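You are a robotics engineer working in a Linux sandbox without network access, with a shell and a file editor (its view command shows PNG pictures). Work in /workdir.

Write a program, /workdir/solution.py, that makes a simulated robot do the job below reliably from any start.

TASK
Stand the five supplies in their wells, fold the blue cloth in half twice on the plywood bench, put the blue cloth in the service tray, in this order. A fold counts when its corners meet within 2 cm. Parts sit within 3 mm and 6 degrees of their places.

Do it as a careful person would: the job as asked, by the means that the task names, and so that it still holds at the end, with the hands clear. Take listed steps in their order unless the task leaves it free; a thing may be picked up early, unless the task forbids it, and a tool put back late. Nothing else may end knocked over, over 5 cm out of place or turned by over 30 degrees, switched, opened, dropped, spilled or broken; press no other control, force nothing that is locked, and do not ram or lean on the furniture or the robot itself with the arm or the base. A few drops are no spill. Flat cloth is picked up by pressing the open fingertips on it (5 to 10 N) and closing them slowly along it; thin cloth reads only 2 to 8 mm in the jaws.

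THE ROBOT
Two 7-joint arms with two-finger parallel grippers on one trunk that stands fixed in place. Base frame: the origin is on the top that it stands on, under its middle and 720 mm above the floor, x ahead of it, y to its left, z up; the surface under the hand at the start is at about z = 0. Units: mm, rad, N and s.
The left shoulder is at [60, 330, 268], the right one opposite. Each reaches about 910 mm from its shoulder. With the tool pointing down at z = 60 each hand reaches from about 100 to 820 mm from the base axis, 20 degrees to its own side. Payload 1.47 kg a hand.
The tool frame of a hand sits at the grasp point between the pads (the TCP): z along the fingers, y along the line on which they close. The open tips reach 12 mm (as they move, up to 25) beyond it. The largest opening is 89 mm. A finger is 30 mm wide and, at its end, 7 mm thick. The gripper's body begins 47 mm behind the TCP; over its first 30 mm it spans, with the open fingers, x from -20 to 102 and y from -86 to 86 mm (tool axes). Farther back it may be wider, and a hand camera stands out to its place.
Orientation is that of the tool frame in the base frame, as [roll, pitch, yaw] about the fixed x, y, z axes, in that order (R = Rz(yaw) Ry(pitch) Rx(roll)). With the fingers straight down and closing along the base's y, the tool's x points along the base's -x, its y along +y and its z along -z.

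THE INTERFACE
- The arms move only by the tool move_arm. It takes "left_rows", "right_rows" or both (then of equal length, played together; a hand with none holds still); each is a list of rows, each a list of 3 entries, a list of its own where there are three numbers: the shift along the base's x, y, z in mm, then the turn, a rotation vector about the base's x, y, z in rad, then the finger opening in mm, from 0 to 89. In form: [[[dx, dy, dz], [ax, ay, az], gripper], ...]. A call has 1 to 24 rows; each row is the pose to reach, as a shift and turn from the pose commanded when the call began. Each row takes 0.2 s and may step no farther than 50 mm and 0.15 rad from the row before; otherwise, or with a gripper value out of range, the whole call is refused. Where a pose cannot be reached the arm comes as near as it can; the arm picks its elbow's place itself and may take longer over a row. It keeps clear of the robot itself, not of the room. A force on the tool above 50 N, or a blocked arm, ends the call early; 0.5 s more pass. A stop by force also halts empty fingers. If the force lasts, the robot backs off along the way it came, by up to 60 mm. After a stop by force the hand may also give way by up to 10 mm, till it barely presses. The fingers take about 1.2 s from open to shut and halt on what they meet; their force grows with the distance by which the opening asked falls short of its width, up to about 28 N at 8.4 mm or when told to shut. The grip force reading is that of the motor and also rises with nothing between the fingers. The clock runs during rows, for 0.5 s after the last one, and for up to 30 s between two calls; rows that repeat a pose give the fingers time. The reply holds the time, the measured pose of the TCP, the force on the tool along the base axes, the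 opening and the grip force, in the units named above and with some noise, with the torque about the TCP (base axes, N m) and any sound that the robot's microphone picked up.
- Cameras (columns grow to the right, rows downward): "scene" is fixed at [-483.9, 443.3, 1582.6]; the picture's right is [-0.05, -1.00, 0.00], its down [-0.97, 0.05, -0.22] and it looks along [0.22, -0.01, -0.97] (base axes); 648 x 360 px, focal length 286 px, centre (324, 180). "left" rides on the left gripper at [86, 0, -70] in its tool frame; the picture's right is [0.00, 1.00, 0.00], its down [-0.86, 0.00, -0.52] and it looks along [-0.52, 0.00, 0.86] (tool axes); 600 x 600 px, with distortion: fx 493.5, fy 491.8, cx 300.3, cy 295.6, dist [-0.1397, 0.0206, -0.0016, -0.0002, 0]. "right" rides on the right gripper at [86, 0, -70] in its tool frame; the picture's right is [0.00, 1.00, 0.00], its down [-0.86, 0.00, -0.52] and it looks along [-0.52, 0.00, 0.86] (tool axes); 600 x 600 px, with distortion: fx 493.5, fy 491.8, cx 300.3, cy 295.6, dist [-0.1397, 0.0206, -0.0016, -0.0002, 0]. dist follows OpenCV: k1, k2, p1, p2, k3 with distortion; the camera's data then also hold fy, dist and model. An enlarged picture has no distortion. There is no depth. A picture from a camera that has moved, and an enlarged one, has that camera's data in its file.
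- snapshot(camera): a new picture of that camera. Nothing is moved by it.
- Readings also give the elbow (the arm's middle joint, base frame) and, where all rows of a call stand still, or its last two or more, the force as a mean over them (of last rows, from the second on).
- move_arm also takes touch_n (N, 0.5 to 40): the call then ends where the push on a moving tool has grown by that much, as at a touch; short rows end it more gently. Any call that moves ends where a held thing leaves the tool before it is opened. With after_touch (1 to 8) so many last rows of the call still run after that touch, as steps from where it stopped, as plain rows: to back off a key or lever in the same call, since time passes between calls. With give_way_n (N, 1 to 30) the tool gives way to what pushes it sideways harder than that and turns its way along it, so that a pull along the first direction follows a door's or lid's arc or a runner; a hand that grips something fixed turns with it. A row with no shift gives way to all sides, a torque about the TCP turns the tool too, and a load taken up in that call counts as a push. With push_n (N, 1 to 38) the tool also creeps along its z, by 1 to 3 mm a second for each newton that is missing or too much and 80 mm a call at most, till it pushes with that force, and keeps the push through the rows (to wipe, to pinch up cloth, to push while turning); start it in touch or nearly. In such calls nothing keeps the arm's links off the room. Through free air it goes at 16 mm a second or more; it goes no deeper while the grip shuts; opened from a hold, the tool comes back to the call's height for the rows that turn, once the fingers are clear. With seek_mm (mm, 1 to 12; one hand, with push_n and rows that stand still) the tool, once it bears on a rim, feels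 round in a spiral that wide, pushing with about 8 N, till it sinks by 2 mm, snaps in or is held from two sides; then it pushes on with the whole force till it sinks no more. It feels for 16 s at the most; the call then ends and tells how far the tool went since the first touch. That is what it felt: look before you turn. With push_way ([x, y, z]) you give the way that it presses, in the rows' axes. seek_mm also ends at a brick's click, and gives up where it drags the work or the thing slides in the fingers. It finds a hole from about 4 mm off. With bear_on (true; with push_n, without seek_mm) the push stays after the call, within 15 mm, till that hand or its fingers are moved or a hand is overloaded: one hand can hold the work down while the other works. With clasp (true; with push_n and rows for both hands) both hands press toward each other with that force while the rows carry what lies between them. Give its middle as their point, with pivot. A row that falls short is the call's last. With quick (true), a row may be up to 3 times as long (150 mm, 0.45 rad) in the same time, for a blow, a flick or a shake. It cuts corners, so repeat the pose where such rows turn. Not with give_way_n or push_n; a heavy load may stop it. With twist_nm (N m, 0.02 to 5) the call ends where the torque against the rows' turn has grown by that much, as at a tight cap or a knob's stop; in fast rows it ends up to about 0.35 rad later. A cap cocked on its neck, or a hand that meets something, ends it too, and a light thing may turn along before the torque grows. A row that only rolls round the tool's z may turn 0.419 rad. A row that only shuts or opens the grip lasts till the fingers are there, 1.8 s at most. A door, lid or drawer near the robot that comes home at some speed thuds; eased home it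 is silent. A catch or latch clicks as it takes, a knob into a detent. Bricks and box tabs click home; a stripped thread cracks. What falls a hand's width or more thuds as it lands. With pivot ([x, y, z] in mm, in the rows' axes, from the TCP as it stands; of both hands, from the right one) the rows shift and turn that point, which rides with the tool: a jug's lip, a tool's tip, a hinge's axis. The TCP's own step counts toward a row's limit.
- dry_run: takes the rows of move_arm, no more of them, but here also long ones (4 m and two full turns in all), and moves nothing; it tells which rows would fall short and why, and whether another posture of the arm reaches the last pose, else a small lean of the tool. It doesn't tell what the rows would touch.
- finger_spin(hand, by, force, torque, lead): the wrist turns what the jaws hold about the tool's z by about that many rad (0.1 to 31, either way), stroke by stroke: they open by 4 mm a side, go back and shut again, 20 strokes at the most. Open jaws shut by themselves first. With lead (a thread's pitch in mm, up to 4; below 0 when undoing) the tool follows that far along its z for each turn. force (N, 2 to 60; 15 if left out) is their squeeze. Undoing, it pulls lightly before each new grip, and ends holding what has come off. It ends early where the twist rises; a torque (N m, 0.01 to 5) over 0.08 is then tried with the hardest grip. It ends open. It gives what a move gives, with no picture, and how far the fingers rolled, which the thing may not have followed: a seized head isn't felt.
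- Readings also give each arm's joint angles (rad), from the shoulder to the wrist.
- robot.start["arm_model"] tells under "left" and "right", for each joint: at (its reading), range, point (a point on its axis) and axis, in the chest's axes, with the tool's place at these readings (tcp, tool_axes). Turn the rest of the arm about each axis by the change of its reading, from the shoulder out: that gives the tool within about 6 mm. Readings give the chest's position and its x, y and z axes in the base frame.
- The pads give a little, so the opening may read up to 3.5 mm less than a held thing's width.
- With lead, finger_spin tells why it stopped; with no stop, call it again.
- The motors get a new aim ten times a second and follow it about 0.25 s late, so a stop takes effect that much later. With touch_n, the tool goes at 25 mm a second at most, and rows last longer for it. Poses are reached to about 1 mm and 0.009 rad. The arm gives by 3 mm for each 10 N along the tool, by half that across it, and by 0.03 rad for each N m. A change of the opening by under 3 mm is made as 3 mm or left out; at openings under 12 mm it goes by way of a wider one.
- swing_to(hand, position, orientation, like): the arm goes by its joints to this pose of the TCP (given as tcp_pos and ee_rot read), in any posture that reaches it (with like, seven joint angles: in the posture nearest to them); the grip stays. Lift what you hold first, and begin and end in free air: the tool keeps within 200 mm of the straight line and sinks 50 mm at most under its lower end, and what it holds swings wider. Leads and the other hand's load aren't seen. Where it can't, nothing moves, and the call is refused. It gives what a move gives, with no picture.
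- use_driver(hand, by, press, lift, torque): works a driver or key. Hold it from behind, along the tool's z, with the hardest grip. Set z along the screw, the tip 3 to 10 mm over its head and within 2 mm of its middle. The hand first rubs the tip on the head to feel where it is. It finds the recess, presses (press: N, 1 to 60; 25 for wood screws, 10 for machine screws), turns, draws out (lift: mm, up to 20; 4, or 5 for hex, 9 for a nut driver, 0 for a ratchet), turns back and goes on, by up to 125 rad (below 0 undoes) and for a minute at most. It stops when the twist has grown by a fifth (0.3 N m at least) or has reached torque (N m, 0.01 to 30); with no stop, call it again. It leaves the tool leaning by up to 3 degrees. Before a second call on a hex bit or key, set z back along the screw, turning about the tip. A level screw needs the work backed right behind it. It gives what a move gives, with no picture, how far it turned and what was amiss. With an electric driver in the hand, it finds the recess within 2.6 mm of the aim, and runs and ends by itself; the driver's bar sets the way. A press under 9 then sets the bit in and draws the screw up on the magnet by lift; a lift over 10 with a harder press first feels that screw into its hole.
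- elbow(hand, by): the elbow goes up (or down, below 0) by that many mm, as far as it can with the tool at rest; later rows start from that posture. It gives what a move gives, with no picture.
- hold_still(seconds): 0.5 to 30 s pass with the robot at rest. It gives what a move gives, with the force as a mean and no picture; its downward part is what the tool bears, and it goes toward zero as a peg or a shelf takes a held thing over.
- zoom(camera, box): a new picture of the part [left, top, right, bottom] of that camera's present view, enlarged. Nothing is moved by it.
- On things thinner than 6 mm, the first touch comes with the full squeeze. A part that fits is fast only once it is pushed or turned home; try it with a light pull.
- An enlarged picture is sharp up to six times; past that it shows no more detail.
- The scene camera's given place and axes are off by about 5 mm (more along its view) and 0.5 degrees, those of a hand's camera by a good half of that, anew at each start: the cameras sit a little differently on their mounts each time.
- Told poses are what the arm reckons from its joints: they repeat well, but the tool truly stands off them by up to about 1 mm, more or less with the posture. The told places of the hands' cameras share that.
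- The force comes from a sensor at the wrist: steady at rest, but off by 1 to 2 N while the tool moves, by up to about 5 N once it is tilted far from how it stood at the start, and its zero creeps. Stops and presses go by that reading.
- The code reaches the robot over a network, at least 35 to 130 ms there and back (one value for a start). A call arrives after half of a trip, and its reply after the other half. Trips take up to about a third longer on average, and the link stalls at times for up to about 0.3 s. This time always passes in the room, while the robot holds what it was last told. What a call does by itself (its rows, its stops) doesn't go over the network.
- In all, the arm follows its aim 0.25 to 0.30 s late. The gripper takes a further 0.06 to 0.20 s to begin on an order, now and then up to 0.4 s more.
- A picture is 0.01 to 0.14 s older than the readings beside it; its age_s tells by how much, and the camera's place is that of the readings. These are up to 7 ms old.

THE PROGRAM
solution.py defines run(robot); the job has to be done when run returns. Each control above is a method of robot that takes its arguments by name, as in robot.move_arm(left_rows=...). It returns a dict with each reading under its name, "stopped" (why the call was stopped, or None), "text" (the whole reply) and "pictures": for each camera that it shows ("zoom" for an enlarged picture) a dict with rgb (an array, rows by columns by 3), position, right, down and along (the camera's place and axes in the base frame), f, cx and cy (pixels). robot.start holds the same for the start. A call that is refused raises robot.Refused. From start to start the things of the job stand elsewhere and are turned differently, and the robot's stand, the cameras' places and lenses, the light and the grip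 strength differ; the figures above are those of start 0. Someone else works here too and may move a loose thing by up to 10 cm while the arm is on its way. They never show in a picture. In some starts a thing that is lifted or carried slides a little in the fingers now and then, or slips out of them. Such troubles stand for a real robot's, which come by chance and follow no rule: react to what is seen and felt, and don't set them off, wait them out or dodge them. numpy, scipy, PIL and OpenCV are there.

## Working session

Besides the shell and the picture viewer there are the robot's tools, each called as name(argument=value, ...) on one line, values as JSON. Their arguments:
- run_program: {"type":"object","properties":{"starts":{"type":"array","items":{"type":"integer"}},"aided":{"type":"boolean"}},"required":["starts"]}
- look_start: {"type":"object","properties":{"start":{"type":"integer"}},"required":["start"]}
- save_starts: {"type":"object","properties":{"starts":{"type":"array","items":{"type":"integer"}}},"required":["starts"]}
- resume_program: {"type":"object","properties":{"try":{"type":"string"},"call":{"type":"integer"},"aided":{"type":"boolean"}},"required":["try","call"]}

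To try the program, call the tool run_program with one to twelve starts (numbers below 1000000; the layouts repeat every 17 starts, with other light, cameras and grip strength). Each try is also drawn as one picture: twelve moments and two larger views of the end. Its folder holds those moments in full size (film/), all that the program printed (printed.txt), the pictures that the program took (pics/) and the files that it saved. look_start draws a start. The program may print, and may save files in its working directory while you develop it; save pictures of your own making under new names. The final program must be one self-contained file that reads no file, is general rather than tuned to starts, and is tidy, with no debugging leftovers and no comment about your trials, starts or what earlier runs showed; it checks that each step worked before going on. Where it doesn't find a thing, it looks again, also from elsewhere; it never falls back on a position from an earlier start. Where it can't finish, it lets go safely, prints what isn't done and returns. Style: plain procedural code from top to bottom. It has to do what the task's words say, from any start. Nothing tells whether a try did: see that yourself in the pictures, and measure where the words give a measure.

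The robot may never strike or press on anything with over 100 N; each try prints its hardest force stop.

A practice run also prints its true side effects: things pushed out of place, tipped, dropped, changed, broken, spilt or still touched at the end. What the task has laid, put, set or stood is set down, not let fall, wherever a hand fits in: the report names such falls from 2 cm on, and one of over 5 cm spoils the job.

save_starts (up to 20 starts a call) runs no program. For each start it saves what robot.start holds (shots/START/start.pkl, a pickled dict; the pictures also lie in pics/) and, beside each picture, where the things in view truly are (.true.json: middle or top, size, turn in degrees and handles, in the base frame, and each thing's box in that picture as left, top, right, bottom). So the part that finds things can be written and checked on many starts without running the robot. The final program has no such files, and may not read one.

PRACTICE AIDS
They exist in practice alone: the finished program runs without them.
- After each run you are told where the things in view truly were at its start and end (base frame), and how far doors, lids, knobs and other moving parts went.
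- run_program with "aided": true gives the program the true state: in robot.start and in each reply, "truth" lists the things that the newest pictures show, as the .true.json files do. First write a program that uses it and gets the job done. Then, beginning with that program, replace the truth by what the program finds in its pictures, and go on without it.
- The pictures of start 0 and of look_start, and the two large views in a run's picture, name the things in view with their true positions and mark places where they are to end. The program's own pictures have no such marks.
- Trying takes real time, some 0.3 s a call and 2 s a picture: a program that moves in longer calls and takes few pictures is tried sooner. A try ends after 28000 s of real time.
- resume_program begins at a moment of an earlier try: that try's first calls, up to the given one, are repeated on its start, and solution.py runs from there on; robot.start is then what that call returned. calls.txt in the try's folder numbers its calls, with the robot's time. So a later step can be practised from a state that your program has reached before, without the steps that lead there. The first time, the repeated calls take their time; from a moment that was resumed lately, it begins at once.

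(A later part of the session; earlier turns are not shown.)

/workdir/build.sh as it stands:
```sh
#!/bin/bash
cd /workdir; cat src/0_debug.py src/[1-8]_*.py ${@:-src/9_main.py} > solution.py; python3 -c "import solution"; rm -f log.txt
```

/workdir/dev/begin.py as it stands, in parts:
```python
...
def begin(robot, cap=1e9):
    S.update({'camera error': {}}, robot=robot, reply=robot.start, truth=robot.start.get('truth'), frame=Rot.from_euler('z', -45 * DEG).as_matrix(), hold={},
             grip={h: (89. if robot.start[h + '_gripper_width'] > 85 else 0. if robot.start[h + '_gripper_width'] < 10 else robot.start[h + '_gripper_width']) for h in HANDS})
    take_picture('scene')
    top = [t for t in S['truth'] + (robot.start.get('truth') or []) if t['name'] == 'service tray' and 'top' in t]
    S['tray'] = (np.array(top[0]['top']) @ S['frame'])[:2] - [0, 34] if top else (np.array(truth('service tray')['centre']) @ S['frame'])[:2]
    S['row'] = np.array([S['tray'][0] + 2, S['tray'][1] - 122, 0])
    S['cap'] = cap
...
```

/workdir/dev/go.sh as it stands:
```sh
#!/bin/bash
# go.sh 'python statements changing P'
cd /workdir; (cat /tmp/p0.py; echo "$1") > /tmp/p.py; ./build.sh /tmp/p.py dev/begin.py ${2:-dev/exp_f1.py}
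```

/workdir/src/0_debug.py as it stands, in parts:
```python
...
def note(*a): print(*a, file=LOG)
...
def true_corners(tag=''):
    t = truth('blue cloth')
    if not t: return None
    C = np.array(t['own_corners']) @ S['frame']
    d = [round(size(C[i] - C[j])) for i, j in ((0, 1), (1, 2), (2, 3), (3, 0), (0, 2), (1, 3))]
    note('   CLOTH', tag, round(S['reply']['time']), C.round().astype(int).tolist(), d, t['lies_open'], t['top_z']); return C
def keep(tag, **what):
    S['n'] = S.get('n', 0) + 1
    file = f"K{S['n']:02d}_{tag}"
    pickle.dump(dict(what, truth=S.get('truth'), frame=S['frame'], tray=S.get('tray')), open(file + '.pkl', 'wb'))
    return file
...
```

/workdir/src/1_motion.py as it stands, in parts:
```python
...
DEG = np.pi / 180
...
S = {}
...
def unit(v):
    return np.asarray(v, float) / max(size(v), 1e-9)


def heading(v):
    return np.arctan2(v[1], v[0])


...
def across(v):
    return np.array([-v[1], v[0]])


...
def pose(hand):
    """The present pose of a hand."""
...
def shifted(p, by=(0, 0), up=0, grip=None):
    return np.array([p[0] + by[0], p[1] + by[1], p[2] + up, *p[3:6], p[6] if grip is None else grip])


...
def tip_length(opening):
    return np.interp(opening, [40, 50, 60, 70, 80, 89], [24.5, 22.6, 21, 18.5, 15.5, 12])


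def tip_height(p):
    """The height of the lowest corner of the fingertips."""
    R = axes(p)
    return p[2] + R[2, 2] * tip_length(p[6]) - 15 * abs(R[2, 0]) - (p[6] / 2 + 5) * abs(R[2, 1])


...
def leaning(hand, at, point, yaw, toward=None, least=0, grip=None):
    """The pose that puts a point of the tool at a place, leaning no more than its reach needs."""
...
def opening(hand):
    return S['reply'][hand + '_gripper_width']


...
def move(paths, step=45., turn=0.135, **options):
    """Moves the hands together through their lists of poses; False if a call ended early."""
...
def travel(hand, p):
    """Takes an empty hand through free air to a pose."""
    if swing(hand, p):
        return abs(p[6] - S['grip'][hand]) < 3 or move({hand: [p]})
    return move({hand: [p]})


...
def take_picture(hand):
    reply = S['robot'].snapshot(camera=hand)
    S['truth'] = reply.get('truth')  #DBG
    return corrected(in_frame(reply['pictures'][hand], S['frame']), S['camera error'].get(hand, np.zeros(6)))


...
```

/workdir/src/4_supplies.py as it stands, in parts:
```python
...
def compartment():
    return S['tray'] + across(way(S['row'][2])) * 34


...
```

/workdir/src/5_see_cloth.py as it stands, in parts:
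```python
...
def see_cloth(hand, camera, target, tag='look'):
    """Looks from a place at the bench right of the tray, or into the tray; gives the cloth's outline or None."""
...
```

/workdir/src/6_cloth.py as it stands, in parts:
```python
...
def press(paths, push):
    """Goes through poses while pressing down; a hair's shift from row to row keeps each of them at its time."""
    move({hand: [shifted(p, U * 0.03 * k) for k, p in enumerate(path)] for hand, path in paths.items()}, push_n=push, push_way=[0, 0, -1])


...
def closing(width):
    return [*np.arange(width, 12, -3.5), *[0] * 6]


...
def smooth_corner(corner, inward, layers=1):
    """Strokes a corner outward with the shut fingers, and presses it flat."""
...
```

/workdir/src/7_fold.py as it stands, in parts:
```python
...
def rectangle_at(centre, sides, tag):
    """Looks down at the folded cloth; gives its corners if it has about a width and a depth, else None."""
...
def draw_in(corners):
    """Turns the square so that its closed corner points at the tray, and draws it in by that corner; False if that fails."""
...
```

```bash
cd /workdir; cat dev/errs.py; for r in runs/107_* runs/108_*; do echo $r; grep -E "CLOTH (strip|square|rawsquare|ready|tray)" $r/log.txt | cut -c1-170; done
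```

```text
import sys,re,json,numpy as np,glob,os
# per run: strip offsets (top - bottom) and square offsets in the square's own frame
np.set_printoptions(precision=0,suppress=True,linewidth=200)
def rows(run):
    out=[]
    for l in open(f'runs/{run}/log.txt'):
        m=re.match(r'\s+CLOTH (\w+) (\d+) (\[\[.*\]\]) ',l)
        if m: out.append((m[1],int(m[2]),np.array(json.loads(m[3]),float)))
        m=re.match(r'\s+note sides (\w+) (.*)',l)
        if m: out.append(('sides',m[1],m[2]))
    return out
f=lambda a:'('+','.join(f'{x:3.0f}' for x in a)+')'
for run in sys.argv[1:]:
    order=None; line=run[:3]+run[9:].rjust(5)
    for tag,t,C in rows(run):
        if tag=='ahead':
            top=np.argsort(-C[:,2])[:2]; bot=[k for k in range(4) if k not in top]
            tl,tr=sorted(top,key=lambda k:C[k,0]); bl,br=sorted(bot,key=lambda k:C[k,0]); order=[tl,bl,br,tr]
        if order is None and tag in('way','square','strip'): order=json.loads(os.environ.get('ORDER','[1,2,3,0]'))
        if tag in('strip','rawstrip'):
            c=C[order]; line+=f'\n   {t:4d} {tag[:6]:6s} L{f(c[0]-c[1])} R{f(c[3]-c[2])} {max(np.linalg.norm(c[0]-c[1]),np.linalg.norm(c[3]-c[2])):3.0f}'
        if tag in('rawsquare','square','ready','tray'):
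            c=C[order]; a=np.radians({'square':int(os.environ.get('DIAG',45)),'rawsquare':45,'ready':5,'tray':45}[tag]); d=c[:,:2]-c[1:3,:2].mean(0)
            x,y=[np.array([np.cos(a+s),np.sin(a+s)]) for s in (-np.pi/4,np.pi/4)]
            loc=np.column_stack([d@x,d@y,c[:,2]])
            D=np.linalg.norm(c[:,None]-c,axis=2).max(); D2=np.linalg.norm(c[:,None,:2]-c[:,:2],axis=2).max()
            line+=f'\n   {t:4d} {tag[:6]:6s} '+' '.join(n+f(p) for n,p in zip(('TL','BL','BR','TR'),loc))+f' max {D:3.0f} flat {D2:3.0f}'
        if tag=='sides' and t!='ready': line+='  '+C.replace(', ',',').replace('. ',' ')[:34]
    print(line)
runs/107_start67
   CLOTH strip 193 [[832, 267, 16], [511, 280, 5], [509, 280, 1], [840, 273, 1]] [321, 4, 331, 18, 323, 330] 0.51 22.0
   CLOTH square 255 [[656, 313, 1], [655, 322, 16], [654, 322, 3], [653, 322, 1]] [18, 13, 2, 10, 10, 15] 0.26 19.0
   CLOTH ready 272 [[687, 311, 1], [689, 321, 17], [688, 322, 3], [686, 321, 1]] [19, 14, 3, 10, 11, 16] 0.26 19.0
   CLOTH tray 299 [[437, 140, 20], [438, 148, 30], [437, 150, 25], [437, 148, 22]] [13, 5, 3, 9, 11, 8] 0.24 55.0
runs/107_start68
   CLOTH strip 184 [[858, 284, 6], [534, 281, 3], [524, 289, 1], [856, 287, 7]] [324, 13, 332, 4, 334, 322] 0.51 17.0
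   CLOTH square 243 [[704, 318, 1], [704, 322, 8], [706, 330, 3], [701, 325, 1]] [8, 9, 6, 8, 12, 8] 0.26 17.0
   CLOTH ready 260 [[739, 310, 1], [739, 313, 8], [744, 321, 3], [739, 317, 1]] [8, 10, 6, 7, 12, 8] 0.27 16.0
   CLOTH tray 289 [[487, 128, 25], [486, 136, 30], [487, 139, 31], [487, 136, 27]] [10, 3, 5, 9, 13, 3] 0.24 61.0
runs/107_start69
runs/107_start70
   CLOTH strip 203 [[830, 288, 3], [511, 293, 15], [499, 305, 1], [829, 294, 2]] [319, 22, 330, 6, 332, 318] 0.51 17.0
   CLOTH square 260 [[669, 303, 1], [655, 304, 18], [665, 317, 2], [668, 308, 3]] [22, 23, 9, 6, 15, 20] 0.26 18.0
   CLOTH ready 277 [[689, 308, 1], [676, 313, 18], [688, 323, 2], [689, 314, 3]] [22, 23, 9, 6, 15, 20] 0.27 18.0
   CLOTH tray 303 [[437, 133, 23], [424, 144, 28], [438, 149, 23], [437, 139, 25]] [18, 16, 11, 6, 16, 15] 0.25 56.0
runs/107_start71
runs/107_start72
   CLOTH strip 206 [[861, 277, 2], [540, 289, 5], [527, 296, 1], [859, 292, 1]] [322, 15, 332, 15, 335, 320] 0.51 18.0
   CLOTH square 267 [[712, 312, 2], [705, 323, 12], [706, 328, 3], [705, 323, 1]] [17, 10, 5, 13, 17, 11] 0.26 16.0
   CLOTH ready 283 [[740, 308, 1], [737, 321, 11], [739, 326, 3], [737, 321, 1]] [17, 10, 6, 14, 19, 10] 0.27 16.0
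   CLOTH tray 310 [[486, 134, 21], [487, 144, 30], [486, 150, 27], [486, 144, 24]] [13, 7, 6, 10, 17, 6] 0.24 56.0
runs/107_start73
   CLOTH strip 202 [[841, 276, 17], [524, 291, 5], [511, 288, 1], [846, 279, 1]] [318, 14, 335, 17, 331, 323] 0.5 18.0
   CLOTH square 256 [[648, 324, 1], [669, 307, 5], [656, 321, 4], [654, 322, 3]] [27, 19, 2, 7, 9, 21] 0.27 19.0
   CLOTH ready 273 [[678, 326, 1], [694, 304, 5], [686, 321, 4], [684, 323, 3]] [28, 19, 3, 7, 10, 22] 0.27 19.0
   CLOTH tray 299 [[432, 169, 5], [437, 147, 25], [436, 167, 10], [435, 168, 8]] [30, 25, 2, 4, 6, 27] 0.25 43.0
runs/107_start74
   CLOTH strip 174 [[858, 297, 12], [534, 296, 4], [523, 298, 6], [854, 310, 10]] [325, 11, 331, 14, 335, 321] 0.51 18.0
   CLOTH square 247 [[701, 320, 1], [702, 320, 4], [578, 381, 8], [573, 378, 1]] [3, 139, 9, 140, 137, 141] 0.32 26.0
runs/107_start75
   CLOTH strip 272 [[837, 274, 3], [515, 291, 6], [500, 291, 2], [834, 290, 1]] [321, 16, 334, 17, 337, 319] 0.5 18.0
   CLOTH square 327 [[660, 312, 4], [648, 321, 18], [647, 333, 7], [656, 318, 7]] [21, 16, 17, 8, 25, 14] 0.27 18.0
   CLOTH ready 342 [[689, 305, 4], [680, 318, 19], [684, 330, 7], [687, 313, 7]] [21, 17, 17, 8, 25, 15] 0.27 19.0
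   CLOTH tray 369 [[437, 136, 27], [435, 149, 28], [437, 157, 25], [437, 141, 29]] [14, 9, 16, 6, 21, 8] 0.25 55.0
runs/107_start76
   CLOTH strip 250 [[862, 301, 1], [527, 292, 2], [540, 288, 6], [859, 288, 3]] [335, 14, 319, 13, 322, 332] 0.51 16.0
   CLOTH square 305 [[710, 318, 3], [706, 325, 5], [705, 319, 12], [708, 309, 1]] [8, 9, 15, 10, 10, 16] 0.26 16.0
   CLOTH ready 321 [[740, 315, 3], [738, 322, 4], [735, 317, 12], [735, 307, 1]] [7, 10, 15, 10, 10, 16] 0.26 15.0
   CLOTH tray 349 [[487, 115, 36], [487, 122, 39], [485, 120, 40], [487, 108, 33]] [8, 3, 14, 8, 7, 15] 0.24 61.0
runs/107_start77
runs/107_start83
   CLOTH strip 218 [[836, 332, 2], [522, 327, 17], [498, 341, 6], [831, 344, 1]] [314, 30, 333, 13, 338, 310] 0.5 21.0
   CLOTH square 274 [[648, 370, 1], [631, 360, 20], [647, 383, 8], [647, 374, 4]] [27, 30, 9, 5, 15, 26] 0.26 20.0
   CLOTH ready 290 [[689, 363, 1], [670, 360, 20], [690, 376, 8], [688, 368, 3]] [27, 29, 9, 5, 15, 26] 0.26 20.0
   CLOTH tray 317 [[437, 190, 27], [413, 192, 25], [438, 203, 32], [437, 195, 27]] [24, 28, 9, 6, 14, 24] 0.24 55.0
runs/108_start84
   CLOTH strip 220 [[831, 274, 6], [508, 287, 18], [499, 296, 2], [837, 293, 2]] [324, 20, 337, 21, 332, 329] 0.5 18.0
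   CLOTH rawsquare 276 [[662, 303, 2], [654, 312, 20], [660, 320, 3], [659, 317, 2]] [22, 20, 3, 14, 17, 19] 0.26 20.0
   CLOTH square 289 [[692, 336, 2], [687, 346, 21], [689, 353, 3], [688, 350, 1]] [22, 20, 4, 15, 17, 20] 0.26 21.0
   CLOTH ready 304 [[719, 223, 2], [721, 233, 21], [728, 236, 3], [725, 235, 1]] [22, 20, 4, 14, 16, 20] 0.26 21.0
   CLOTH tray 334 [[424, 203, 8], [415, 203, 28], [423, 211, 9], [421, 211, 7]] [22, 22, 2, 8, 8, 23] 0.26 28.0
   CLOTH tray 350 [[424, 203, 8], [402, 220, 28], [422, 214, 8], [421, 212, 7]] [34, 29, 2, 9, 11, 29] 0.26 28.0
runs/108_start85
   CLOTH strip 247 [[567, 283, 3], [564, 301, 1], [896, 330, 2], [898, 315, 4]] [18, 334, 15, 333, 332, 335] 0.51 18.0
   CLOTH rawsquare 303 [[704, 325, 3], [708, 322, 2], [710, 320, 1], [710, 311, 1]] [5, 3, 8, 15, 8, 11] 0.27 17.0
   CLOTH square 316 [[707, 325, 2], [709, 323, 2], [711, 320, 1], [711, 312, 1]] [3, 4, 8, 14, 7, 11] 0.26 17.0
   CLOTH ready 331 [[776, 237, 3], [776, 233, 2], [776, 231, 1], [771, 224, 1]] [4, 3, 8, 14, 7, 10] 0.27 17.0
   CLOTH tray 360 [[484, 183, 14], [487, 183, 12], [487, 179, 12], [487, 175, 11]] [3, 4, 4, 9, 5, 9] 0.26 29.0
   CLOTH tray 372 [[454, 228, 5], [477, 202, 5], [487, 180, 11], [487, 176, 11]] [35, 24, 4, 62, 58, 28] 0.27 30.0
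runs/108_start86
   CLOTH strip 285 [[479, 329, 6], [475, 338, 2], [809, 318, 1], [810, 304, 10]] [11, 334, 17, 333, 330, 337] 0.51 16.0
   CLOTH rawsquare 337 [[599, 323, 12], [606, 325, 3], [605, 323, 2], [605, 313, 1]] [12, 2, 10, 16, 11, 12] 0.26 16.0
   CLOTH square 350 [[629, 351, 9], [633, 353, 3], [632, 351, 2], [631, 342, 1]] [7, 2, 9, 13, 8, 12] 0.27 15.0
   CLOTH ready 364 [[672, 235, 10], [677, 233, 3], [675, 233, 2], [668, 226, 1]] [9, 3, 10, 14, 9, 12] 0.26 15.0
   CLOTH tray 392 [[383, 182, 18], [387, 185, 18], [387, 182, 13], [387, 177, 8]] [6, 6, 8, 12, 7, 13] 0.25 28.0
   CLOTH tray 404 [[356, 227, 9], [383, 198, 8], [387, 184, 12], [387, 177, 7]] [40, 15, 8, 58, 54, 21] 0.27 30.0
runs/108_start87
   CLOTH strip 208 [[869, 306, 3], [547, 295, 15], [536, 298, 1], [867, 313, 1]] [323, 18, 331, 7, 333, 321] 0.5 17.0
   CLOTH rawsquare 263 [[661, 313, 1], [650, 316, 18], [661, 322, 5], [660, 320, 3]] [21, 18, 3, 7, 9, 19] 0.26 19.0
   CLOTH square 276 [[689, 345, 1], [678, 349, 19], [687, 354, 5], [687, 352, 3]] [21, 17, 3, 7, 10, 19] 0.26 20.0
   CLOTH ready 290 [[722, 226, 1], [717, 235, 19], [727, 233, 5], [725, 231, 3]] [21, 17, 4, 6, 10, 19] 0.26 20.0
   CLOTH tray 319 [[433, 190, 5], [418, 190, 27], [432, 196, 9], [433, 194, 8]] [27, 24, 2, 5, 7, 24] 0.26 27.0
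   CLOTH tray 334 [[433, 190, 8], [396, 222, 25], [418, 216, 6], [431, 196, 13]] [52, 30, 25, 8, 30, 45] 0.27 25.0
   CLOTH tray 346 [[433, 191, 9], [383, 237, 21], [419, 216, 6], [431, 197, 13]] [69, 44, 25, 7, 29, 64] 0.27 25.0
runs/108_start88
runs/108_start89
runs/108_start90
   CLOTH strip 241 [[826, 273, 10], [520, 284, 31], [493, 306, 1], [826, 273, 8]] [307, 46, 335, 2, 335, 307] 0.51 31.0
   CLOTH rawsquare 302 [[655, 317, 1], [641, 315, 31], [653, 327, 2], [651, 325, 1]] [33, 34, 3, 9, 9, 33] 0.25 31.0
   CLOTH square 314 [[684, 350, 1], [672, 348, 32], [682, 360, 2], [679, 358, 1]] [33, 34, 4, 9, 10, 33] 0.26 32.0
   CLOTH ready 329 [[719, 226, 1], [707, 232, 32], [724, 233, 2], [721, 234, 1]] [34, 34, 4, 9, 9, 34] 0.26 32.0
   CLOTH tray 358 [[433, 182, 5], [412, 178, 39], [434, 190, 7], [432, 189, 5]] [41, 41, 3, 7, 8, 41] 0.25 39.0
   CLOTH tray 373 [[434, 182, 5], [392, 214, 40], [426, 204, 5], [430, 195, 5]] [63, 50, 10, 13, 23, 55] 0.25 40.0
   CLOTH tray 389 [[433, 183, 5], [387, 231, 30], [426, 206, 5], [429, 197, 5]] [71, 52, 10, 15, 25, 59] 0.26 30.0
runs/108_start91
runs/108_start92
   CLOTH strip 203 [[798, 300, 13], [478, 280, 16], [463, 293, 1], [798, 303, 4]] [320, 25, 335, 10, 335, 321] 0.51 16.0
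   CLOTH rawsquare 266 [[651, 320, 1], [634, 317, 21], [646, 333, 5], [641, 333, 1]] [26, 25, 6, 16, 14, 26] 0.26 23.0
   CLOTH square 279 [[675, 347, 1], [660, 346, 21], [670, 361, 4], [665, 360, 1]] [25, 25, 6, 16, 15, 25] 0.27 22.0
   CLOTH ready 294 [[722, 224, 1], [709, 233, 20], [726, 238, 4], [723, 241, 1]] [25, 24, 5, 17, 15, 25] 0.27 22.0
   CLOTH tray 324 [[427, 194, 5], [407, 196, 25], [422, 207, 10], [419, 209, 5]] [29, 24, 6, 18, 15, 27] 0.26 27.0
   CLOTH tray 339 [[426, 194, 5], [396, 216, 22], [414, 221, 9], [414, 216, 6]] [41, 23, 5, 25, 29, 24] 0.26 27.0
runs/108_start93
runs/108_start94
runs/108_start95
```

```bash
cd /workdir; mkdir -p dev/old/v10; cp src/*.py dev/old/v10/; cat > dev/exp_crimp.py <<'EOF'

def crimp(corner, inward, kind, width, centre, push, shut, lift):
    yaw = heading(inward) if kind == 'diag' else heading(across(inward) * -np.sign(across(inward)[0]))

    def at(inside, z):
        p = leaning('right', (*(corner + inward * inside), 0), [0, 0, tip_length(width)], yaw, grip=width)
        return shifted(p, up=z - tip_height(p))
    travel('right', at(centre + 55, 80))
    move({'right': [at(centre + 55, 7), at(centre, 6.5)]}, step=10)
    press({'right': [pose('right')] * 7}, push)
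    keep('down', picture=take_picture('right')); true_corners('down')
    press({'right': [shifted(pose('right'), grip=w) for w in (closing(width) if shut == 0 else [*np.arange(width, shut, -3.5), shut, shut, shut])]}, push)
    note('   note crimp', opening('right'))
    keep('shut', picture=take_picture('right')); true_corners('shut')
    move({'right': [shifted(pose('right'), up=lift)] * 2})
    move({'right': [shifted(pose('right'), grip=w) for w in (max(shut, 12), max(shut, 18), max(shut, 18))]})
    move({'right': [shifted(pose('right'), up=z) for z in (10, 60)]})


def run(robot):
    global WAY_IN
    n = int(open('/workdir/dev/count').read()); open('/workdir/dev/count', 'w').write(str(n + 1))
    variants = eval(open('/workdir/dev/variants').read())
    v = variants[n]
    begin(robot)
    note('variant', n, v)
    S['tray'] = np.array([320., 120.]); S['row'] = np.array([322., -2., 0]); S['edge'] = 368.; S['work'] = np.array([345., 368.])
    S['camera error']['right'] = np.array([0.1, -4.9, 3.0, 0.18 * DEG, -0.16 * DEG, 0.03 * DEG])
    centre = np.array([570., 245.])
    corners = rectangle_at(centre, (168, 168), 'rawsquare')
    for step in v['steps']:
        inward = unit(corners[2] - corners[0])
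        if step == 'iron':
            smooth_corner(corners[0], inward, 4)
        else:
            crimp(corners[0], inward, *step)
        corners = rectangle_at(centre, (168, 168), 'square')
        outline = S['outline']; see_cloth('right', (*(corners[0] - 18 + [60, -60]), 130), corners[0] - 18, 'near'); S['outline'] = outline
    if v.get('way'):
        WAY_IN = v['way']
        draw_in(corners)
        see_cloth('right', (*(compartment() + [50, 60]), 340), compartment(), 'tray')
EOF
echo 0 > dev/count
cat > dev/variants <<'EOF'
[dict(steps=[('diag', 24, 25, 6, 0, 3), 'iron']),
 dict(steps=[('rev', 36, 33, 6, 0, 2), 'iron']),
 dict(steps=[('rev', 24, 33, 6, 0, 2), 'iron']),
]
EOF
dev/go.sh "P.update(cap=1e9)" dev/exp_crimp.py; grep -n "rawsquare" runs/108_start90/log.txt; sed -n 130,138p runs/108_start90/calls.txt | cut -c1-150
```

```text
185:   CLOTH rawsquare 302 [[655, 317, 1], [641, 315, 31], [653, 327, 2], [651, 325, 1]] [33, 34, 3, 9, 9, 33] 0.25 31.0
186:   note sides rawsquare [169. 175. 171. 171.] [2, 1, 2, 5] 29376
130 294.8 s move_arm
131 296.3 s move_arm
132 298.8 s swing_to
133 300.8 s swing_to
134 302.1 s move_arm
135 302.2 s snapshot
136 304.0 s swing_to
137 305.4 s move_arm
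138 308.8 s move_arm
```

resume_program(try="108_start90", call=135, aided=true)

```text
start 90: the program ran to its end; ended at 347 s after 28 calls; force stops 0; side effects: none; picture: runs/109_start90/film.png
truly, at the start (base frame, mm): contact spray can middle [87.0, -57.0, 19.0], turned 140.0 degrees; flux bottle middle [132.0, 176.0, 47.0], turned 153.0 degrees; paste jar middle [249.0, 142.0, 36.0], turned -78.0 degrees; blue cloth middle [589.0, -484.0, 22.0], its own corners [[658.0, -576.0, 10.0], [662.0, -492.0, 1.0], [576.0, -359.0, 2.0], [535.0, -576.0, 1.0]], 23% lying open; plywood bench top [99.0, -184.0, 0.0], turned 135.0 degrees; service tray top [335.0, -117.0, 4.0], turned 135.0 degrees; service tray middle [311.0, -141.0, 15.0], turned 135.0 degrees; supplies mat middle [183.0, 85.0, 6.0], turned 141.0 degrees
truly, at the end (base frame, mm): contact spray can middle [87.0, -57.0, 19.0], turned 140.0 degrees; flux bottle middle [132.0, 176.0, 47.0], turned 153.0 degrees; paste jar middle [249.0, 142.0, 36.0], turned -78.0 degrees; blue cloth middle [665.0, -236.0, 4.0], its own corners [[774.0, -234.0, -2.0], [775.0, -227.0, 24.0], [779.0, -226.0, -3.0], [776.0, -225.0, -4.0]], 26% lying open; plywood bench top [99.0, -184.0, 0.0], turned 135.0 degrees; service tray top [335.0, -117.0, 4.0], turned 135.0 degrees; supplies mat middle [183.0, 85.0, 6.0], turned 141.0 degrees; service tray middle [311.0, -141.0, 15.0], turned 135.0 degrees
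```

resume_program(try="108_start90", call=135, aided=true)

```text
start 90: the program ran to its end; ended at 348 s after 28 calls; force stops 0; side effects: none; picture: runs/110_start90/film.png
truly, at the start (base frame, mm): contact spray can middle [87.0, -57.0, 19.0], turned 140.0 degrees; flux bottle middle [132.0, 176.0, 47.0], turned 153.0 degrees; paste jar middle [249.0, 142.0, 36.0], turned -78.0 degrees; blue cloth middle [589.0, -484.0, 22.0], its own corners [[658.0, -576.0, 10.0], [662.0, -492.0, 1.0], [576.0, -359.0, 2.0], [535.0, -576.0, 1.0]], 23% lying open; plywood bench top [99.0, -184.0, 0.0], turned 135.0 degrees; service tray top [335.0, -117.0, 4.0], turned 135.0 degrees; service tray middle [311.0, -141.0, 15.0], turned 135.0 degrees; supplies mat middle [183.0, 85.0, 6.0], turned 141.0 degrees
truly, at the end (base frame, mm): contact spray can middle [87.0, -57.0, 19.0], turned 140.0 degrees; flux bottle middle [132.0, 176.0, 47.0], turned 153.0 degrees; solder tube middle [138.0, 104.0, 47.0], turned 10.0 degrees; glue tube middle [192.0, 38.0, 42.0], turned -47.0 degrees; paste jar middle [249.0, 142.0, 36.0], turned -78.0 degrees; blue cloth middle [657.0, -237.0, 4.0], its own corners [[762.0, -230.0, 1.0], [764.0, -224.0, 27.0], [766.0, -221.0, 2.0], [763.0, -221.0, 1.0]], 26% lying open; plywood bench top [99.0, -184.0, 0.0], turned 135.0 degrees; service tray top [335.0, -117.0, 4.0], turned 135.0 degrees; supplies mat middle [183.0, 85.0, 6.0], turned 141.0 degrees; service tray middle [311.0, -141.0, 15.0], turned 135.0 degrees
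```

```bash
cd /workdir; for r in runs/109_* runs/110_*; do echo $r; grep -E "variant|CLOTH|note crimp" $r/log.txt | cut -c1-170; done
```

```text
runs/109_start90
variant 0 {'steps': [('diag', 24, 25, 6, 0, 3), 'iron']}
   CLOTH rawsquare 303 [[655, 317, 1], [641, 315, 31], [653, 327, 2], [651, 325, 1]] [33, 34, 3, 9, 9, 33] 0.25 31.0
   CLOTH down 313 [[683, 348, 1], [670, 345, 32], [682, 358, 2], [679, 356, 1]] [34, 34, 3, 9, 10, 34] 0.26 32.0
   note crimp 0.0
   CLOTH shut 321 [[686, 348, 1], [680, 352, 21], [684, 359, 6], [682, 356, 1]] [21, 17, 6, 9, 12, 20] 0.24 23.0
   CLOTH square 329 [[684, 348, 1], [681, 354, 21], [683, 358, 2], [680, 356, 1]] [21, 19, 3, 9, 10, 20] 0.25 21.0
   CLOTH near 331 [[684, 348, 1], [681, 354, 21], [683, 358, 2], [680, 356, 1]] [21, 19, 3, 9, 10, 20] 0.25 21.0
   CLOTH square 345 [[713, 382, -2], [709, 387, 24], [711, 391, -3], [708, 390, -4]] [27, 27, 3, 9, 9, 28] 0.26 24.0
   CLOTH near 347 [[713, 382, -2], [709, 387, 24], [711, 391, -3], [708, 390, -4]] [27, 27, 3, 9, 9, 28] 0.26 24.0
runs/110_start90
variant 1 {'steps': [('rev', 36, 33, 6, 0, 2), 'iron']}
   CLOTH rawsquare 303 [[655, 317, 1], [641, 315, 31], [653, 327, 2], [651, 325, 1]] [33, 34, 3, 9, 9, 33] 0.25 31.0
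   CLOTH down 312 [[681, 349, 1], [665, 344, 33], [679, 358, 2], [676, 356, 1]] [36, 36, 3, 9, 9, 36] 0.26 33.0
   note crimp 2.8
   CLOTH shut 322 [[671, 346, 1], [664, 340, 24], [666, 355, 2], [665, 352, 1]] [25, 27, 3, 9, 10, 26] 0.23 26.0
   CLOTH square 330 [[681, 351, 1], [672, 351, 23], [677, 361, 2], [675, 359, 1]] [24, 24, 3, 9, 10, 24] 0.25 23.0
   CLOTH near 332 [[681, 351, 1], [672, 351, 23], [677, 361, 2], [675, 359, 1]] [24, 24, 3, 9, 10, 24] 0.25 23.0
   CLOTH square 346 [[701, 376, 1], [699, 382, 27], [698, 385, 2], [696, 383, 1]] [27, 25, 3, 9, 10, 26] 0.26 27.0
   CLOTH near 348 [[701, 376, 1], [699, 382, 27], [698, 385, 2], [696, 383, 1]] [27, 25, 3, 9, 10, 26] 0.26 27.0
```

```bash
cd /workdir; ls runs/109_start90 runs/109_start90/pics; cat dev/raw.py; python3 dev/raw.py 3 500 'runs/109_start90/K*down*.pkl' 'runs/109_start90/K*shut*.pkl' 'runs/109_start90/K*near*.pkl' 'runs/110_start90/K*near*.pkl'; grep -v "dry" runs/109_start90/log.txt | cut -c1-150 | head -30
```

```text
runs/109_start90:
K01_rawsquare.pkl
K01_rawsquare.png
K02_down.pkl
K03_shut.pkl
K04_square.pkl
K04_square.png
K05_near.pkl
K05_near.png
K06_square.pkl
K06_square.png
K07_near.pkl
K07_near.png
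calls.txt
film
film.png
log.txt
pics
printed.txt
solution.py

runs/109_start90/pics:
166_right.json
166_right.png
167_scene.json
167_scene.png
169_right.json
169_right.png
174_right.json
174_right.png
177_right.json
177_right.png
183_right.json
183_right.png
185_right.json
185_right.png
194_right.json
194_right.png
196_right.json
196_right.png
import cv2,sys,glob,numpy as np,os,pickle
# raw.py cols size pattern...
cols=int(sys.argv[1]); out=int(sys.argv[2]); ims=[]
for pat in sys.argv[3:]:
  for f in sorted(glob.glob('runs/'+pat)):
    im=cv2.imread(f) if not f.endswith('pkl') else np.ascontiguousarray(pickle.load(open(f,'rb'))['picture']['rgb'][...,::-1])
    im=cv2.resize(im,(out,out*im.shape[0]//im.shape[1]),interpolation=cv2.INTER_AREA)
    cv2.putText(im,f.split('/')[1].replace('_start','/')+' '+os.path.basename(f)[:-4],(3,13),0,0.45,(0,255,255),1); ims.append(im)
while len(ims)%cols: ims.append(ims[0]*0)
cv2.imwrite('/tmp/m.png',np.vstack([np.hstack(ims[i:i+cols]) for i in range(0,len(ims),cols)]))
variant 0 {'steps': [('diag', 24, 25, 6, 0, 3), 'iron']}
 303.4 swing r [532.7 244.7 229.1] l[31.3 -0.1] y180 F[-0.2 -0.1  0.7] w88.3 T[ 7. 21.  0.] q[0.2, 0.0, 0.2, 2.1, -0.7, 0.9, 1.6]
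   CLOTH rawsquare 303 [[655, 317, 1], [641, 315, 31], [653, 327, 2], [651, 325, 1]] [33, 34, 3, 9, 9, 33] 0.25 31.0
   note sides rawsquare [169. 174. 171. 171.] [2, 2, 1, 6] 29308
 305.9 swing r [599.3 272.  104.1] l[0.1 0.2] y226 F[-0.5 -0.4 -0.4] w88.3 T[ 21. -78.   0.] q[-0.1, 0.5, 0.3, 1.8, -0.2, 0.9, 0.3]
 307.3  r [600.3 272.7 104.7] l[-0.3 -0.1] y226 F[-0.1 -0.  -0.6] w23.6 T[ -7. -35. -10.] q[-0.1, 0.5, 0.3, 1.8, -0.2, 0.9, 0.3]
 310.8  r [637.6 311.6  31.5] l[-0.  0.] y226 F[-0.1 -0.4 -0.3] w23.6 T[ 42. -28. -10.] q[-0.1, 0.8, 0.3, 1.6, -0.3, 0.9, 0.3]
 312.8  r [638.8 312.5  29. ] l[0.3 0.4] y226 F[-1.3 -0.9  6.2] w23.6 T[ 14. -71.   0.] q[-0.1, 0.8, 0.3, 1.6, -0.3, 0.8, 0.3]
   CLOTH down 313 [[683, 348, 1], [670, 345, 32], [682, 358, 2], [679, 356, 1]] [34, 34, 3, 9, 10, 34] 0.26 32.0
 321.0  r [639.2 313.5  28.1] l[0.2 0.4] y226 F[-1.1 -1.   7.3] w0.0 T[-42.  -0.   0.] q[-0.1, 0.8, 0.3, 1.6, -0.3, 0.8, 0.3]
   note crimp 0.0
   CLOTH shut 321 [[686, 348, 1], [680, 352, 21], [684, 359, 6], [682, 356, 1]] [21, 17, 6, 9, 12, 20] 0.24 23.0
 322.1  r [639.1 313.   28.4] l[0.2 0.4] y226 F[0.1 0.9 3.1] w0.0 T[-21. -49.   0.] q[-0.1, 0.8, 0.3, 1.6, -0.3, 0.8, 0.3]
 323.8  r [639.2 313.   29.1] l[0.3 0.1] y226 F[-0.4 -0.3  3.7] w17.1 T[ -7. -49. -10.] q[-0.1, 0.8, 0.3, 1.6, -0.3, 0.9, 0.3]
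 325.0  r [638.6 310.3  85.5] l[ 0.1 -0.1] y226 F[-0.1 -0.4 -0.6] w17.7 T[ 42. -28. -10.] q[-0.1, 0.7, 0.3, 1.5, -0.2, 1.0, 0.3]
 327.3 swing r [532.5 244.7 229.4] l[31.4 -0.1] y180 F[-0.3 -0.   0.8] w17.7 T[ -0.  14. -10.] q[0.3, 0.0, 0.1, 2.1, -0.7, 0.9, 1.6]
 328.7  r [532.3 245.2 229.7] l[31.   0.3] y180 F[-0.4 -0.   1.1] w88.7 T[ -0.  28. -10.] q[0.3, -0.0, 0.1, 2.1, -0.7, 0.9, 1.6]
   CLOTH square 329 [[684, 348, 1], [681, 354, 21], [683, 358, 2], [680, 356, 1]] [21, 19, 3, 9, 10, 20] 0.25 21.0
   note sides square [171. 173. 172. 169.] [1, 5, 2, 3] 29070
 331.2 swing r [652.9 318.3  55.5] l[ 8.7 24.7] y178 F[-0.8  0.6  0. ] w88.7 T[ -92. -106.  -80.] q[0.2, 0.6, -0.1, 1.9, 0.7, 0.3, 0.4]
   CLOTH near 331 [[684, 348, 1], [681, 354, 21], [683, 358, 2], [680, 356, 1]] [21, 19, 3, 9, 10, 20] 0.25 21.0
 333.8 swing r [641.  314.9 104.7] l[0.1 0.1] y136 F[-0.6  0.1 -0.5] w88.7 T[ -21. -106.  -10.] q[0.2, 0.6, -0.0, 1.5, 0.0, 1.0, 1.7]
 335.1  r [642.  315.  104.5] l[-0.3 -0.3] y136 F[-0.4  0.2 -0.4] w12.4 T[-42. -71. -10.] q[0.2, 0.7, -0.0, 1.5, 0.0, 1.0, 1.7]
 338.6  r [677.2 353.2  31. ] l[ 0.1 -0.1] y136 F[-0.4  0.1 -0.8] w0.0 T[-42. -71. -10.] q[0.2, 1.0, -0.0, 1.2, 0.0, 1.0, 1.7]
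 340.6  r [679.  355.1  28.3] l[0.3 0.4] y136 F[-1.4 -1.7  8.2] w0.0 T[ 28. -28.   0.] q[0.2, 1.0, -0.0, 1.2, 0.0, 1.0, 1.7]
 341.7  r [677.6 353.1  80.4] l[ 0.1 -0.1] y136 F[-0.5  0.2 -0.9] w0.0 T[-42. -85. -10.] q[0.2, 0.9, -0.0, 1.2, 0.0, 1.1, 1.7]
 343.7 swing r [531.8 244.9 229.7] l[31.3  0.4] y180 F[-0.1  0.4  1. ] w0.0 T[-42.  57. -30.] q[0.4, -0.0, 0.0, 2.1, -0.7, 0.9, 1.6]
 345.1  r [533.2 245.4 229.5] l[31.1 -0.5] y180 F[-0.2  0.1  0.5] w84.0 T[-14.  -0. -10.] q[0.4, 0.0, 0.0, 2.1, -0.7, 0.9, 1.6]
   CLOTH square 345 [[713, 382, -2], [709, 387, 24], [711, 391, -3], [708, 390, -4]] [27, 27, 3, 9, 9, 28] 0.26 24.0
   note sides square [176. 173. 171. 170.] [2, 4, 2, 3] 29462Traceback (most recent call last):
  File "/workdir/dev/raw.py", line 10, in <module>
    cv2.imwrite('/tmp/m.png',np.vstack([np.hstack(ims[i:i+cols]) for i in range(0,len(ims),cols)]))
                             ~~~~~~~~~^^^^^^^^^^^^^^^^^^^^^^^^^^^^^^^^^^^^^^^^^^^^^^^^^^^^^^^^^^^^
    return _nx.concatenate(arrs, 0, dtype=dtype, casting=casting)
           ~~~~~~~~~~~~~~~^^^^^^^^^^^^^^^^^^^^^^^^^^^^^^^^^^^^^^^
ValueError: need at least one array to concatenate
```

View /tmp/m.png

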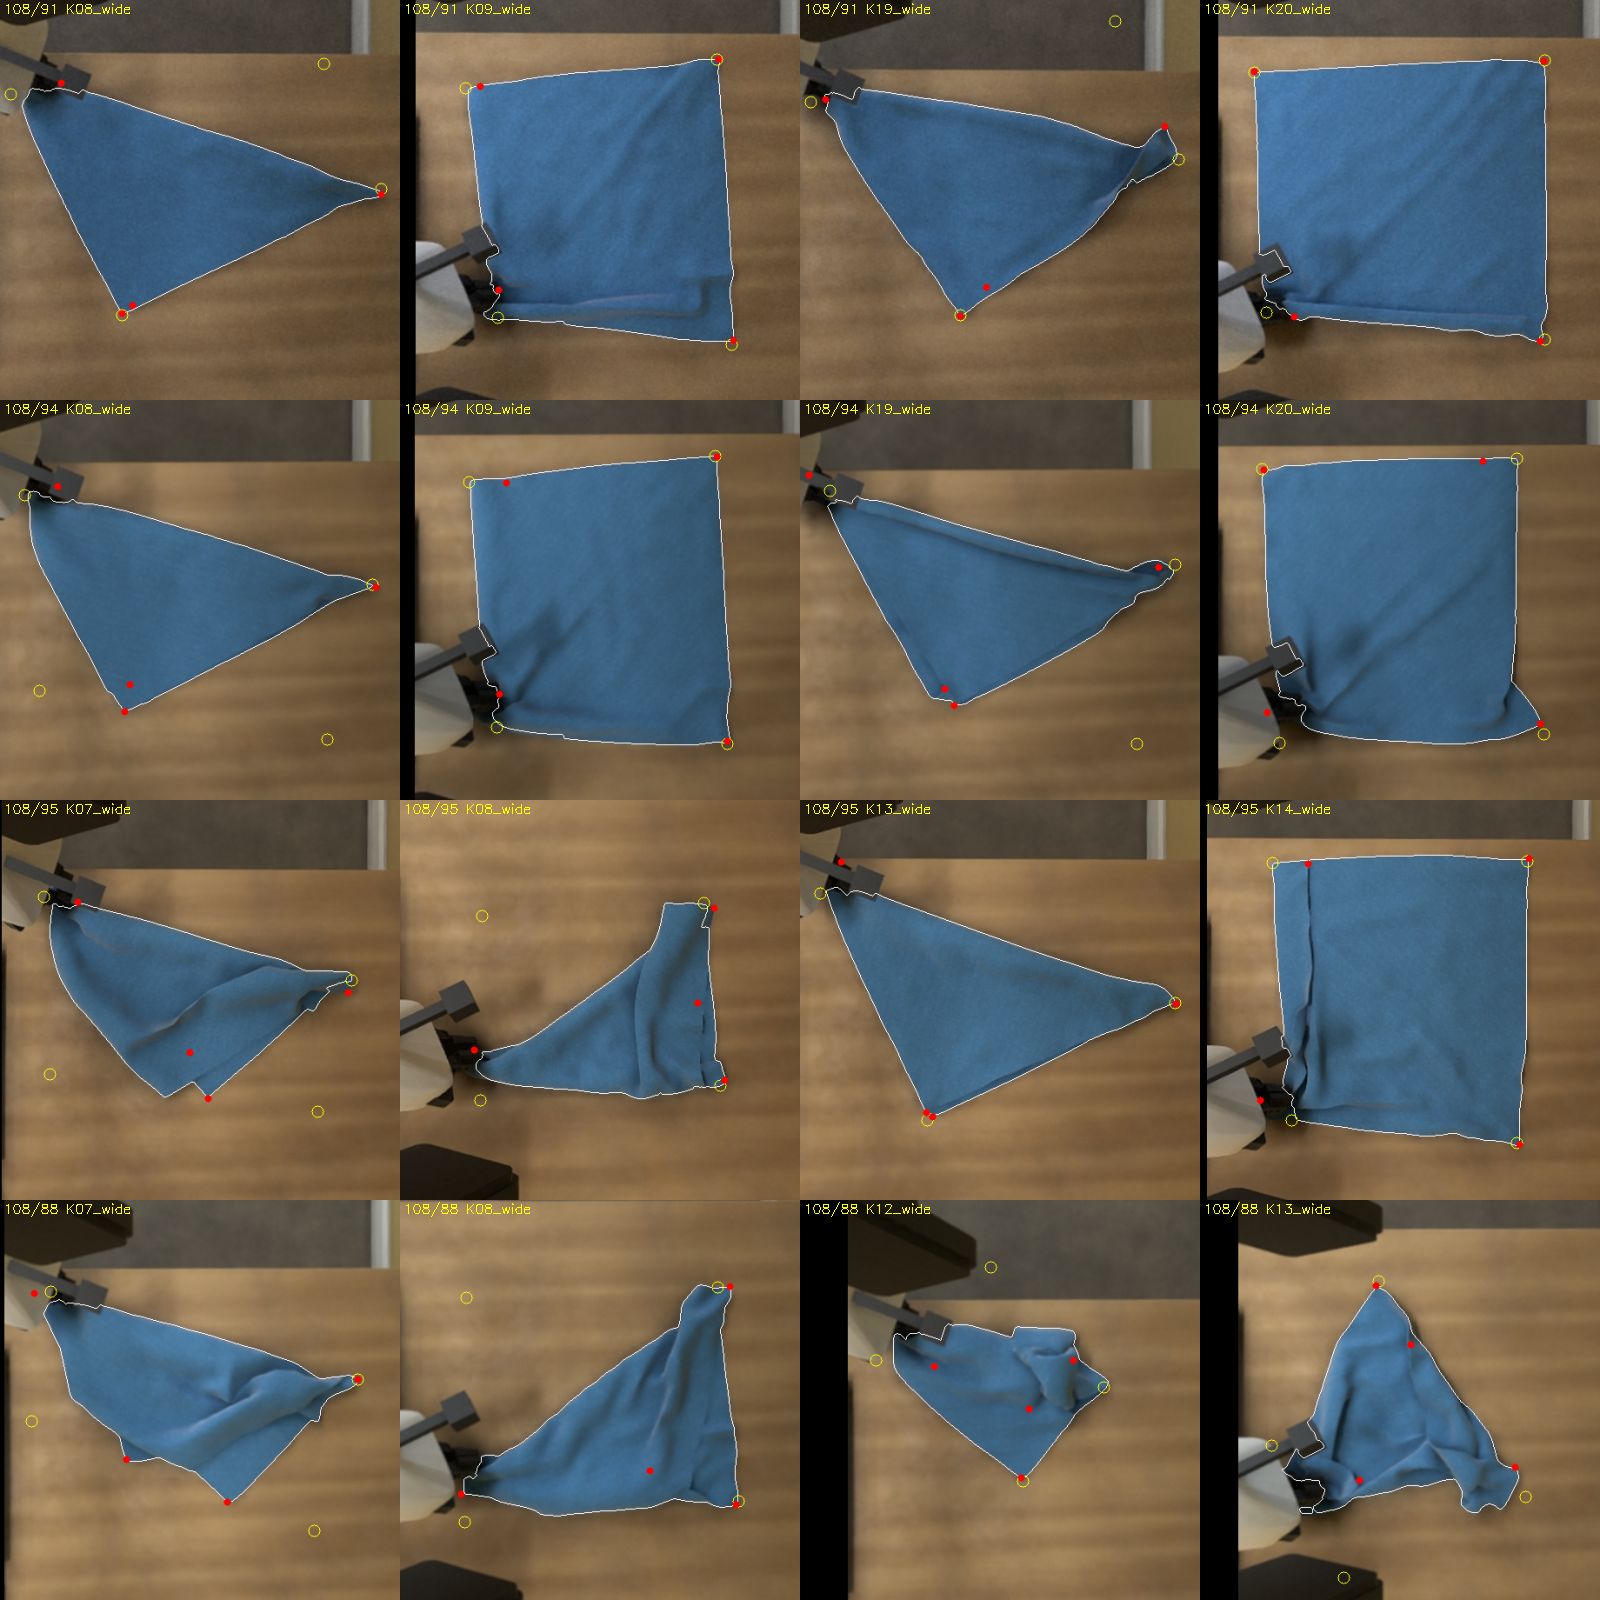

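```bash
cd /workdir; python3 dev/raw.py 3 420 '109_start90/K*down*.pkl' '109_start90/K*shut*.pkl' '109_start90/K*near*.pkl' '110_start90/K*near*.pkl'
```

```text
(no output)
```

View /tmp/m.png

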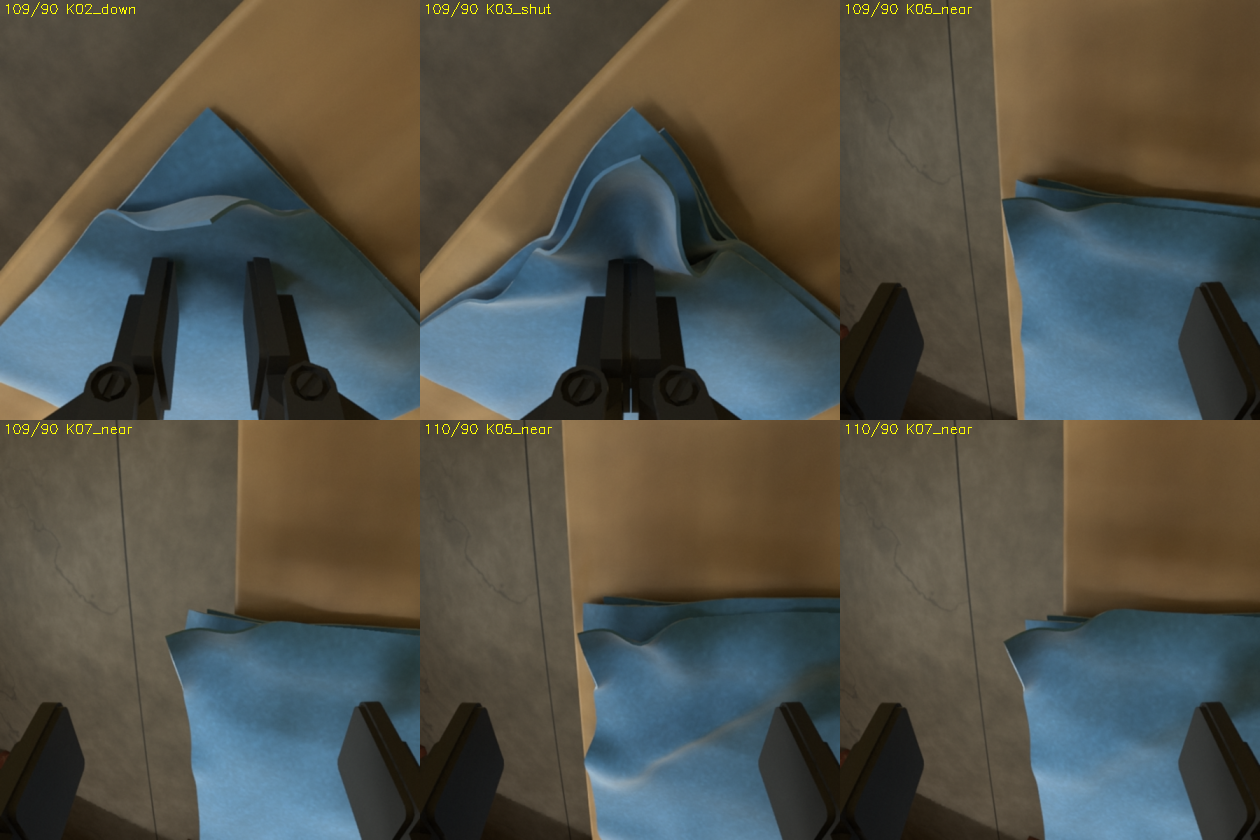

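```bash
cd /workdir; python3 - <<'EOF'
s=open('dev/exp_crimp.py').read()
s=s.replace("move({'right': [at(centre + 55, 7), at(centre, 6.5)]}, step=10)","move({'right': [at(centre + 45, 24), at(centre + 2, 15), at(centre, 7)]}, step=10)")
s=s.replace("travel('right', at(centre + 55, 80))","travel('right', at(centre + 45, 70))")
s=s.replace("    press({'right': [shifted(pose('right'), grip=w) for w in (closing","    if width: press({'right': [shifted(pose('right'), grip=w) for w in (closing")
s=s.replace("    move({'right': [shifted(pose('right'), grip=w) for w in (max","    if width: move({'right': [shifted(pose('right'), grip=w) for w in (max")
s=s.replace("""        corners = rectangle_at(centre, (168, 168), 'square')
        outline = S['outline']; see_cloth('right', (*(corners[0] - 18 + [60, -60]), 130), corners[0] - 18, 'near'); S['outline'] = outline
""","""        keep('after', picture=take_picture('right')); true_corners('after')
""")
open('dev/exp_crimp.py','w').write(s)
EOF
echo 0 > dev/count
cat > dev/variants <<'EOF'
[dict(steps=[('rev', 0, 16, 8, 0, 2), ('rev', 0, 28, 10, 0, 2)]),
 dict(steps=[('diag', 24, 26, 6, 0, 3), ('rev', 0, 16, 8, 0, 2)]),
 dict(steps=[('rev', 26, 32, 6, 0, 2), ('rev', 0, 16, 8, 0, 2)]),
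]
EOF
dev/go.sh "P.update(cap=1e9)" dev/exp_crimp.py
```

```text
(no output)
```

resume_program(try="108_start90", call=135, aided=true)

```text
start 90: the program ran to its end; ended at 323 s after 20 calls; force stops 0; side effects: none; picture: runs/111_start90/film.png
truly, at the start (base frame, mm): contact spray can middle [87.0, -57.0, 19.0], turned 140.0 degrees; flux bottle middle [132.0, 176.0, 47.0], turned 153.0 degrees; paste jar middle [249.0, 142.0, 36.0], turned -78.0 degrees; blue cloth middle [589.0, -484.0, 22.0], its own corners [[658.0, -576.0, 10.0], [662.0, -492.0, 1.0], [576.0, -359.0, 2.0], [535.0, -576.0, 1.0]], 23% lying open; plywood bench top [99.0, -184.0, 0.0], turned 135.0 degrees; service tray top [335.0, -117.0, 4.0], turned 135.0 degrees; service tray middle [311.0, -141.0, 15.0], turned 135.0 degrees; supplies mat middle [183.0, 85.0, 6.0], turned 141.0 degrees
truly, at the end (base frame, mm): contact spray can middle [87.0, -57.0, 19.0], turned 140.0 degrees; flux bottle middle [132.0, 176.0, 47.0], turned 153.0 degrees; solder tube middle [138.0, 104.0, 47.0], turned 10.0 degrees; glue tube middle [192.0, 38.0, 42.0], turned -47.0 degrees; paste jar middle [249.0, 142.0, 36.0], turned -78.0 degrees; blue cloth middle [580.0, -233.0, 4.0], its own corners [[690.0, -239.0, 1.0], [691.0, -232.0, 19.0], [696.0, -231.0, 2.0], [692.0, -230.0, 1.0]], 26% lying open; plywood bench top [99.0, -184.0, 0.0], turned 135.0 degrees; service tray top [335.0, -117.0, 4.0], turned 135.0 degrees; service tray middle [311.0, -141.0, 15.0], turned 135.0 degrees; supplies mat middle [183.0, 85.0, 6.0], turned 141.0 degrees
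```

resume_program(try="108_start90", call=135, aided=true)

```text
start 90: the program ran to its end; ended at 336 s after 23 calls; force stops 0; side effects: none; picture: runs/112_start90/film.png
truly, at the start (base frame, mm): contact spray can middle [87.0, -57.0, 19.0], turned 140.0 degrees; flux bottle middle [132.0, 176.0, 47.0], turned 153.0 degrees; paste jar middle [249.0, 142.0, 36.0], turned -78.0 degrees; blue cloth middle [589.0, -484.0, 22.0], its own corners [[658.0, -576.0, 10.0], [662.0, -492.0, 1.0], [576.0, -359.0, 2.0], [535.0, -576.0, 1.0]], 23% lying open; plywood bench top [99.0, -184.0, 0.0], turned 135.0 degrees; service tray top [335.0, -117.0, 4.0], turned 135.0 degrees; service tray middle [311.0, -141.0, 15.0], turned 135.0 degrees; supplies mat middle [183.0, 85.0, 6.0], turned 141.0 degrees
truly, at the end (base frame, mm): contact spray can middle [87.0, -57.0, 19.0], turned 140.0 degrees; flux bottle middle [132.0, 176.0, 47.0], turned 153.0 degrees; solder tube middle [138.0, 104.0, 47.0], turned 10.0 degrees; glue tube middle [192.0, 38.0, 42.0], turned -47.0 degrees; paste jar middle [249.0, 142.0, 36.0], turned -78.0 degrees; blue cloth middle [582.0, -232.0, 4.0], its own corners [[692.0, -236.0, 1.0], [695.0, -229.0, 17.0], [697.0, -228.0, 2.0], [694.0, -227.0, 1.0]], 26% lying open; plywood bench top [99.0, -184.0, 0.0], turned 135.0 degrees; service tray top [335.0, -117.0, 4.0], turned 135.0 degrees; service tray middle [311.0, -141.0, 15.0], turned 135.0 degrees; supplies mat middle [183.0, 85.0, 6.0], turned 141.0 degrees
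```

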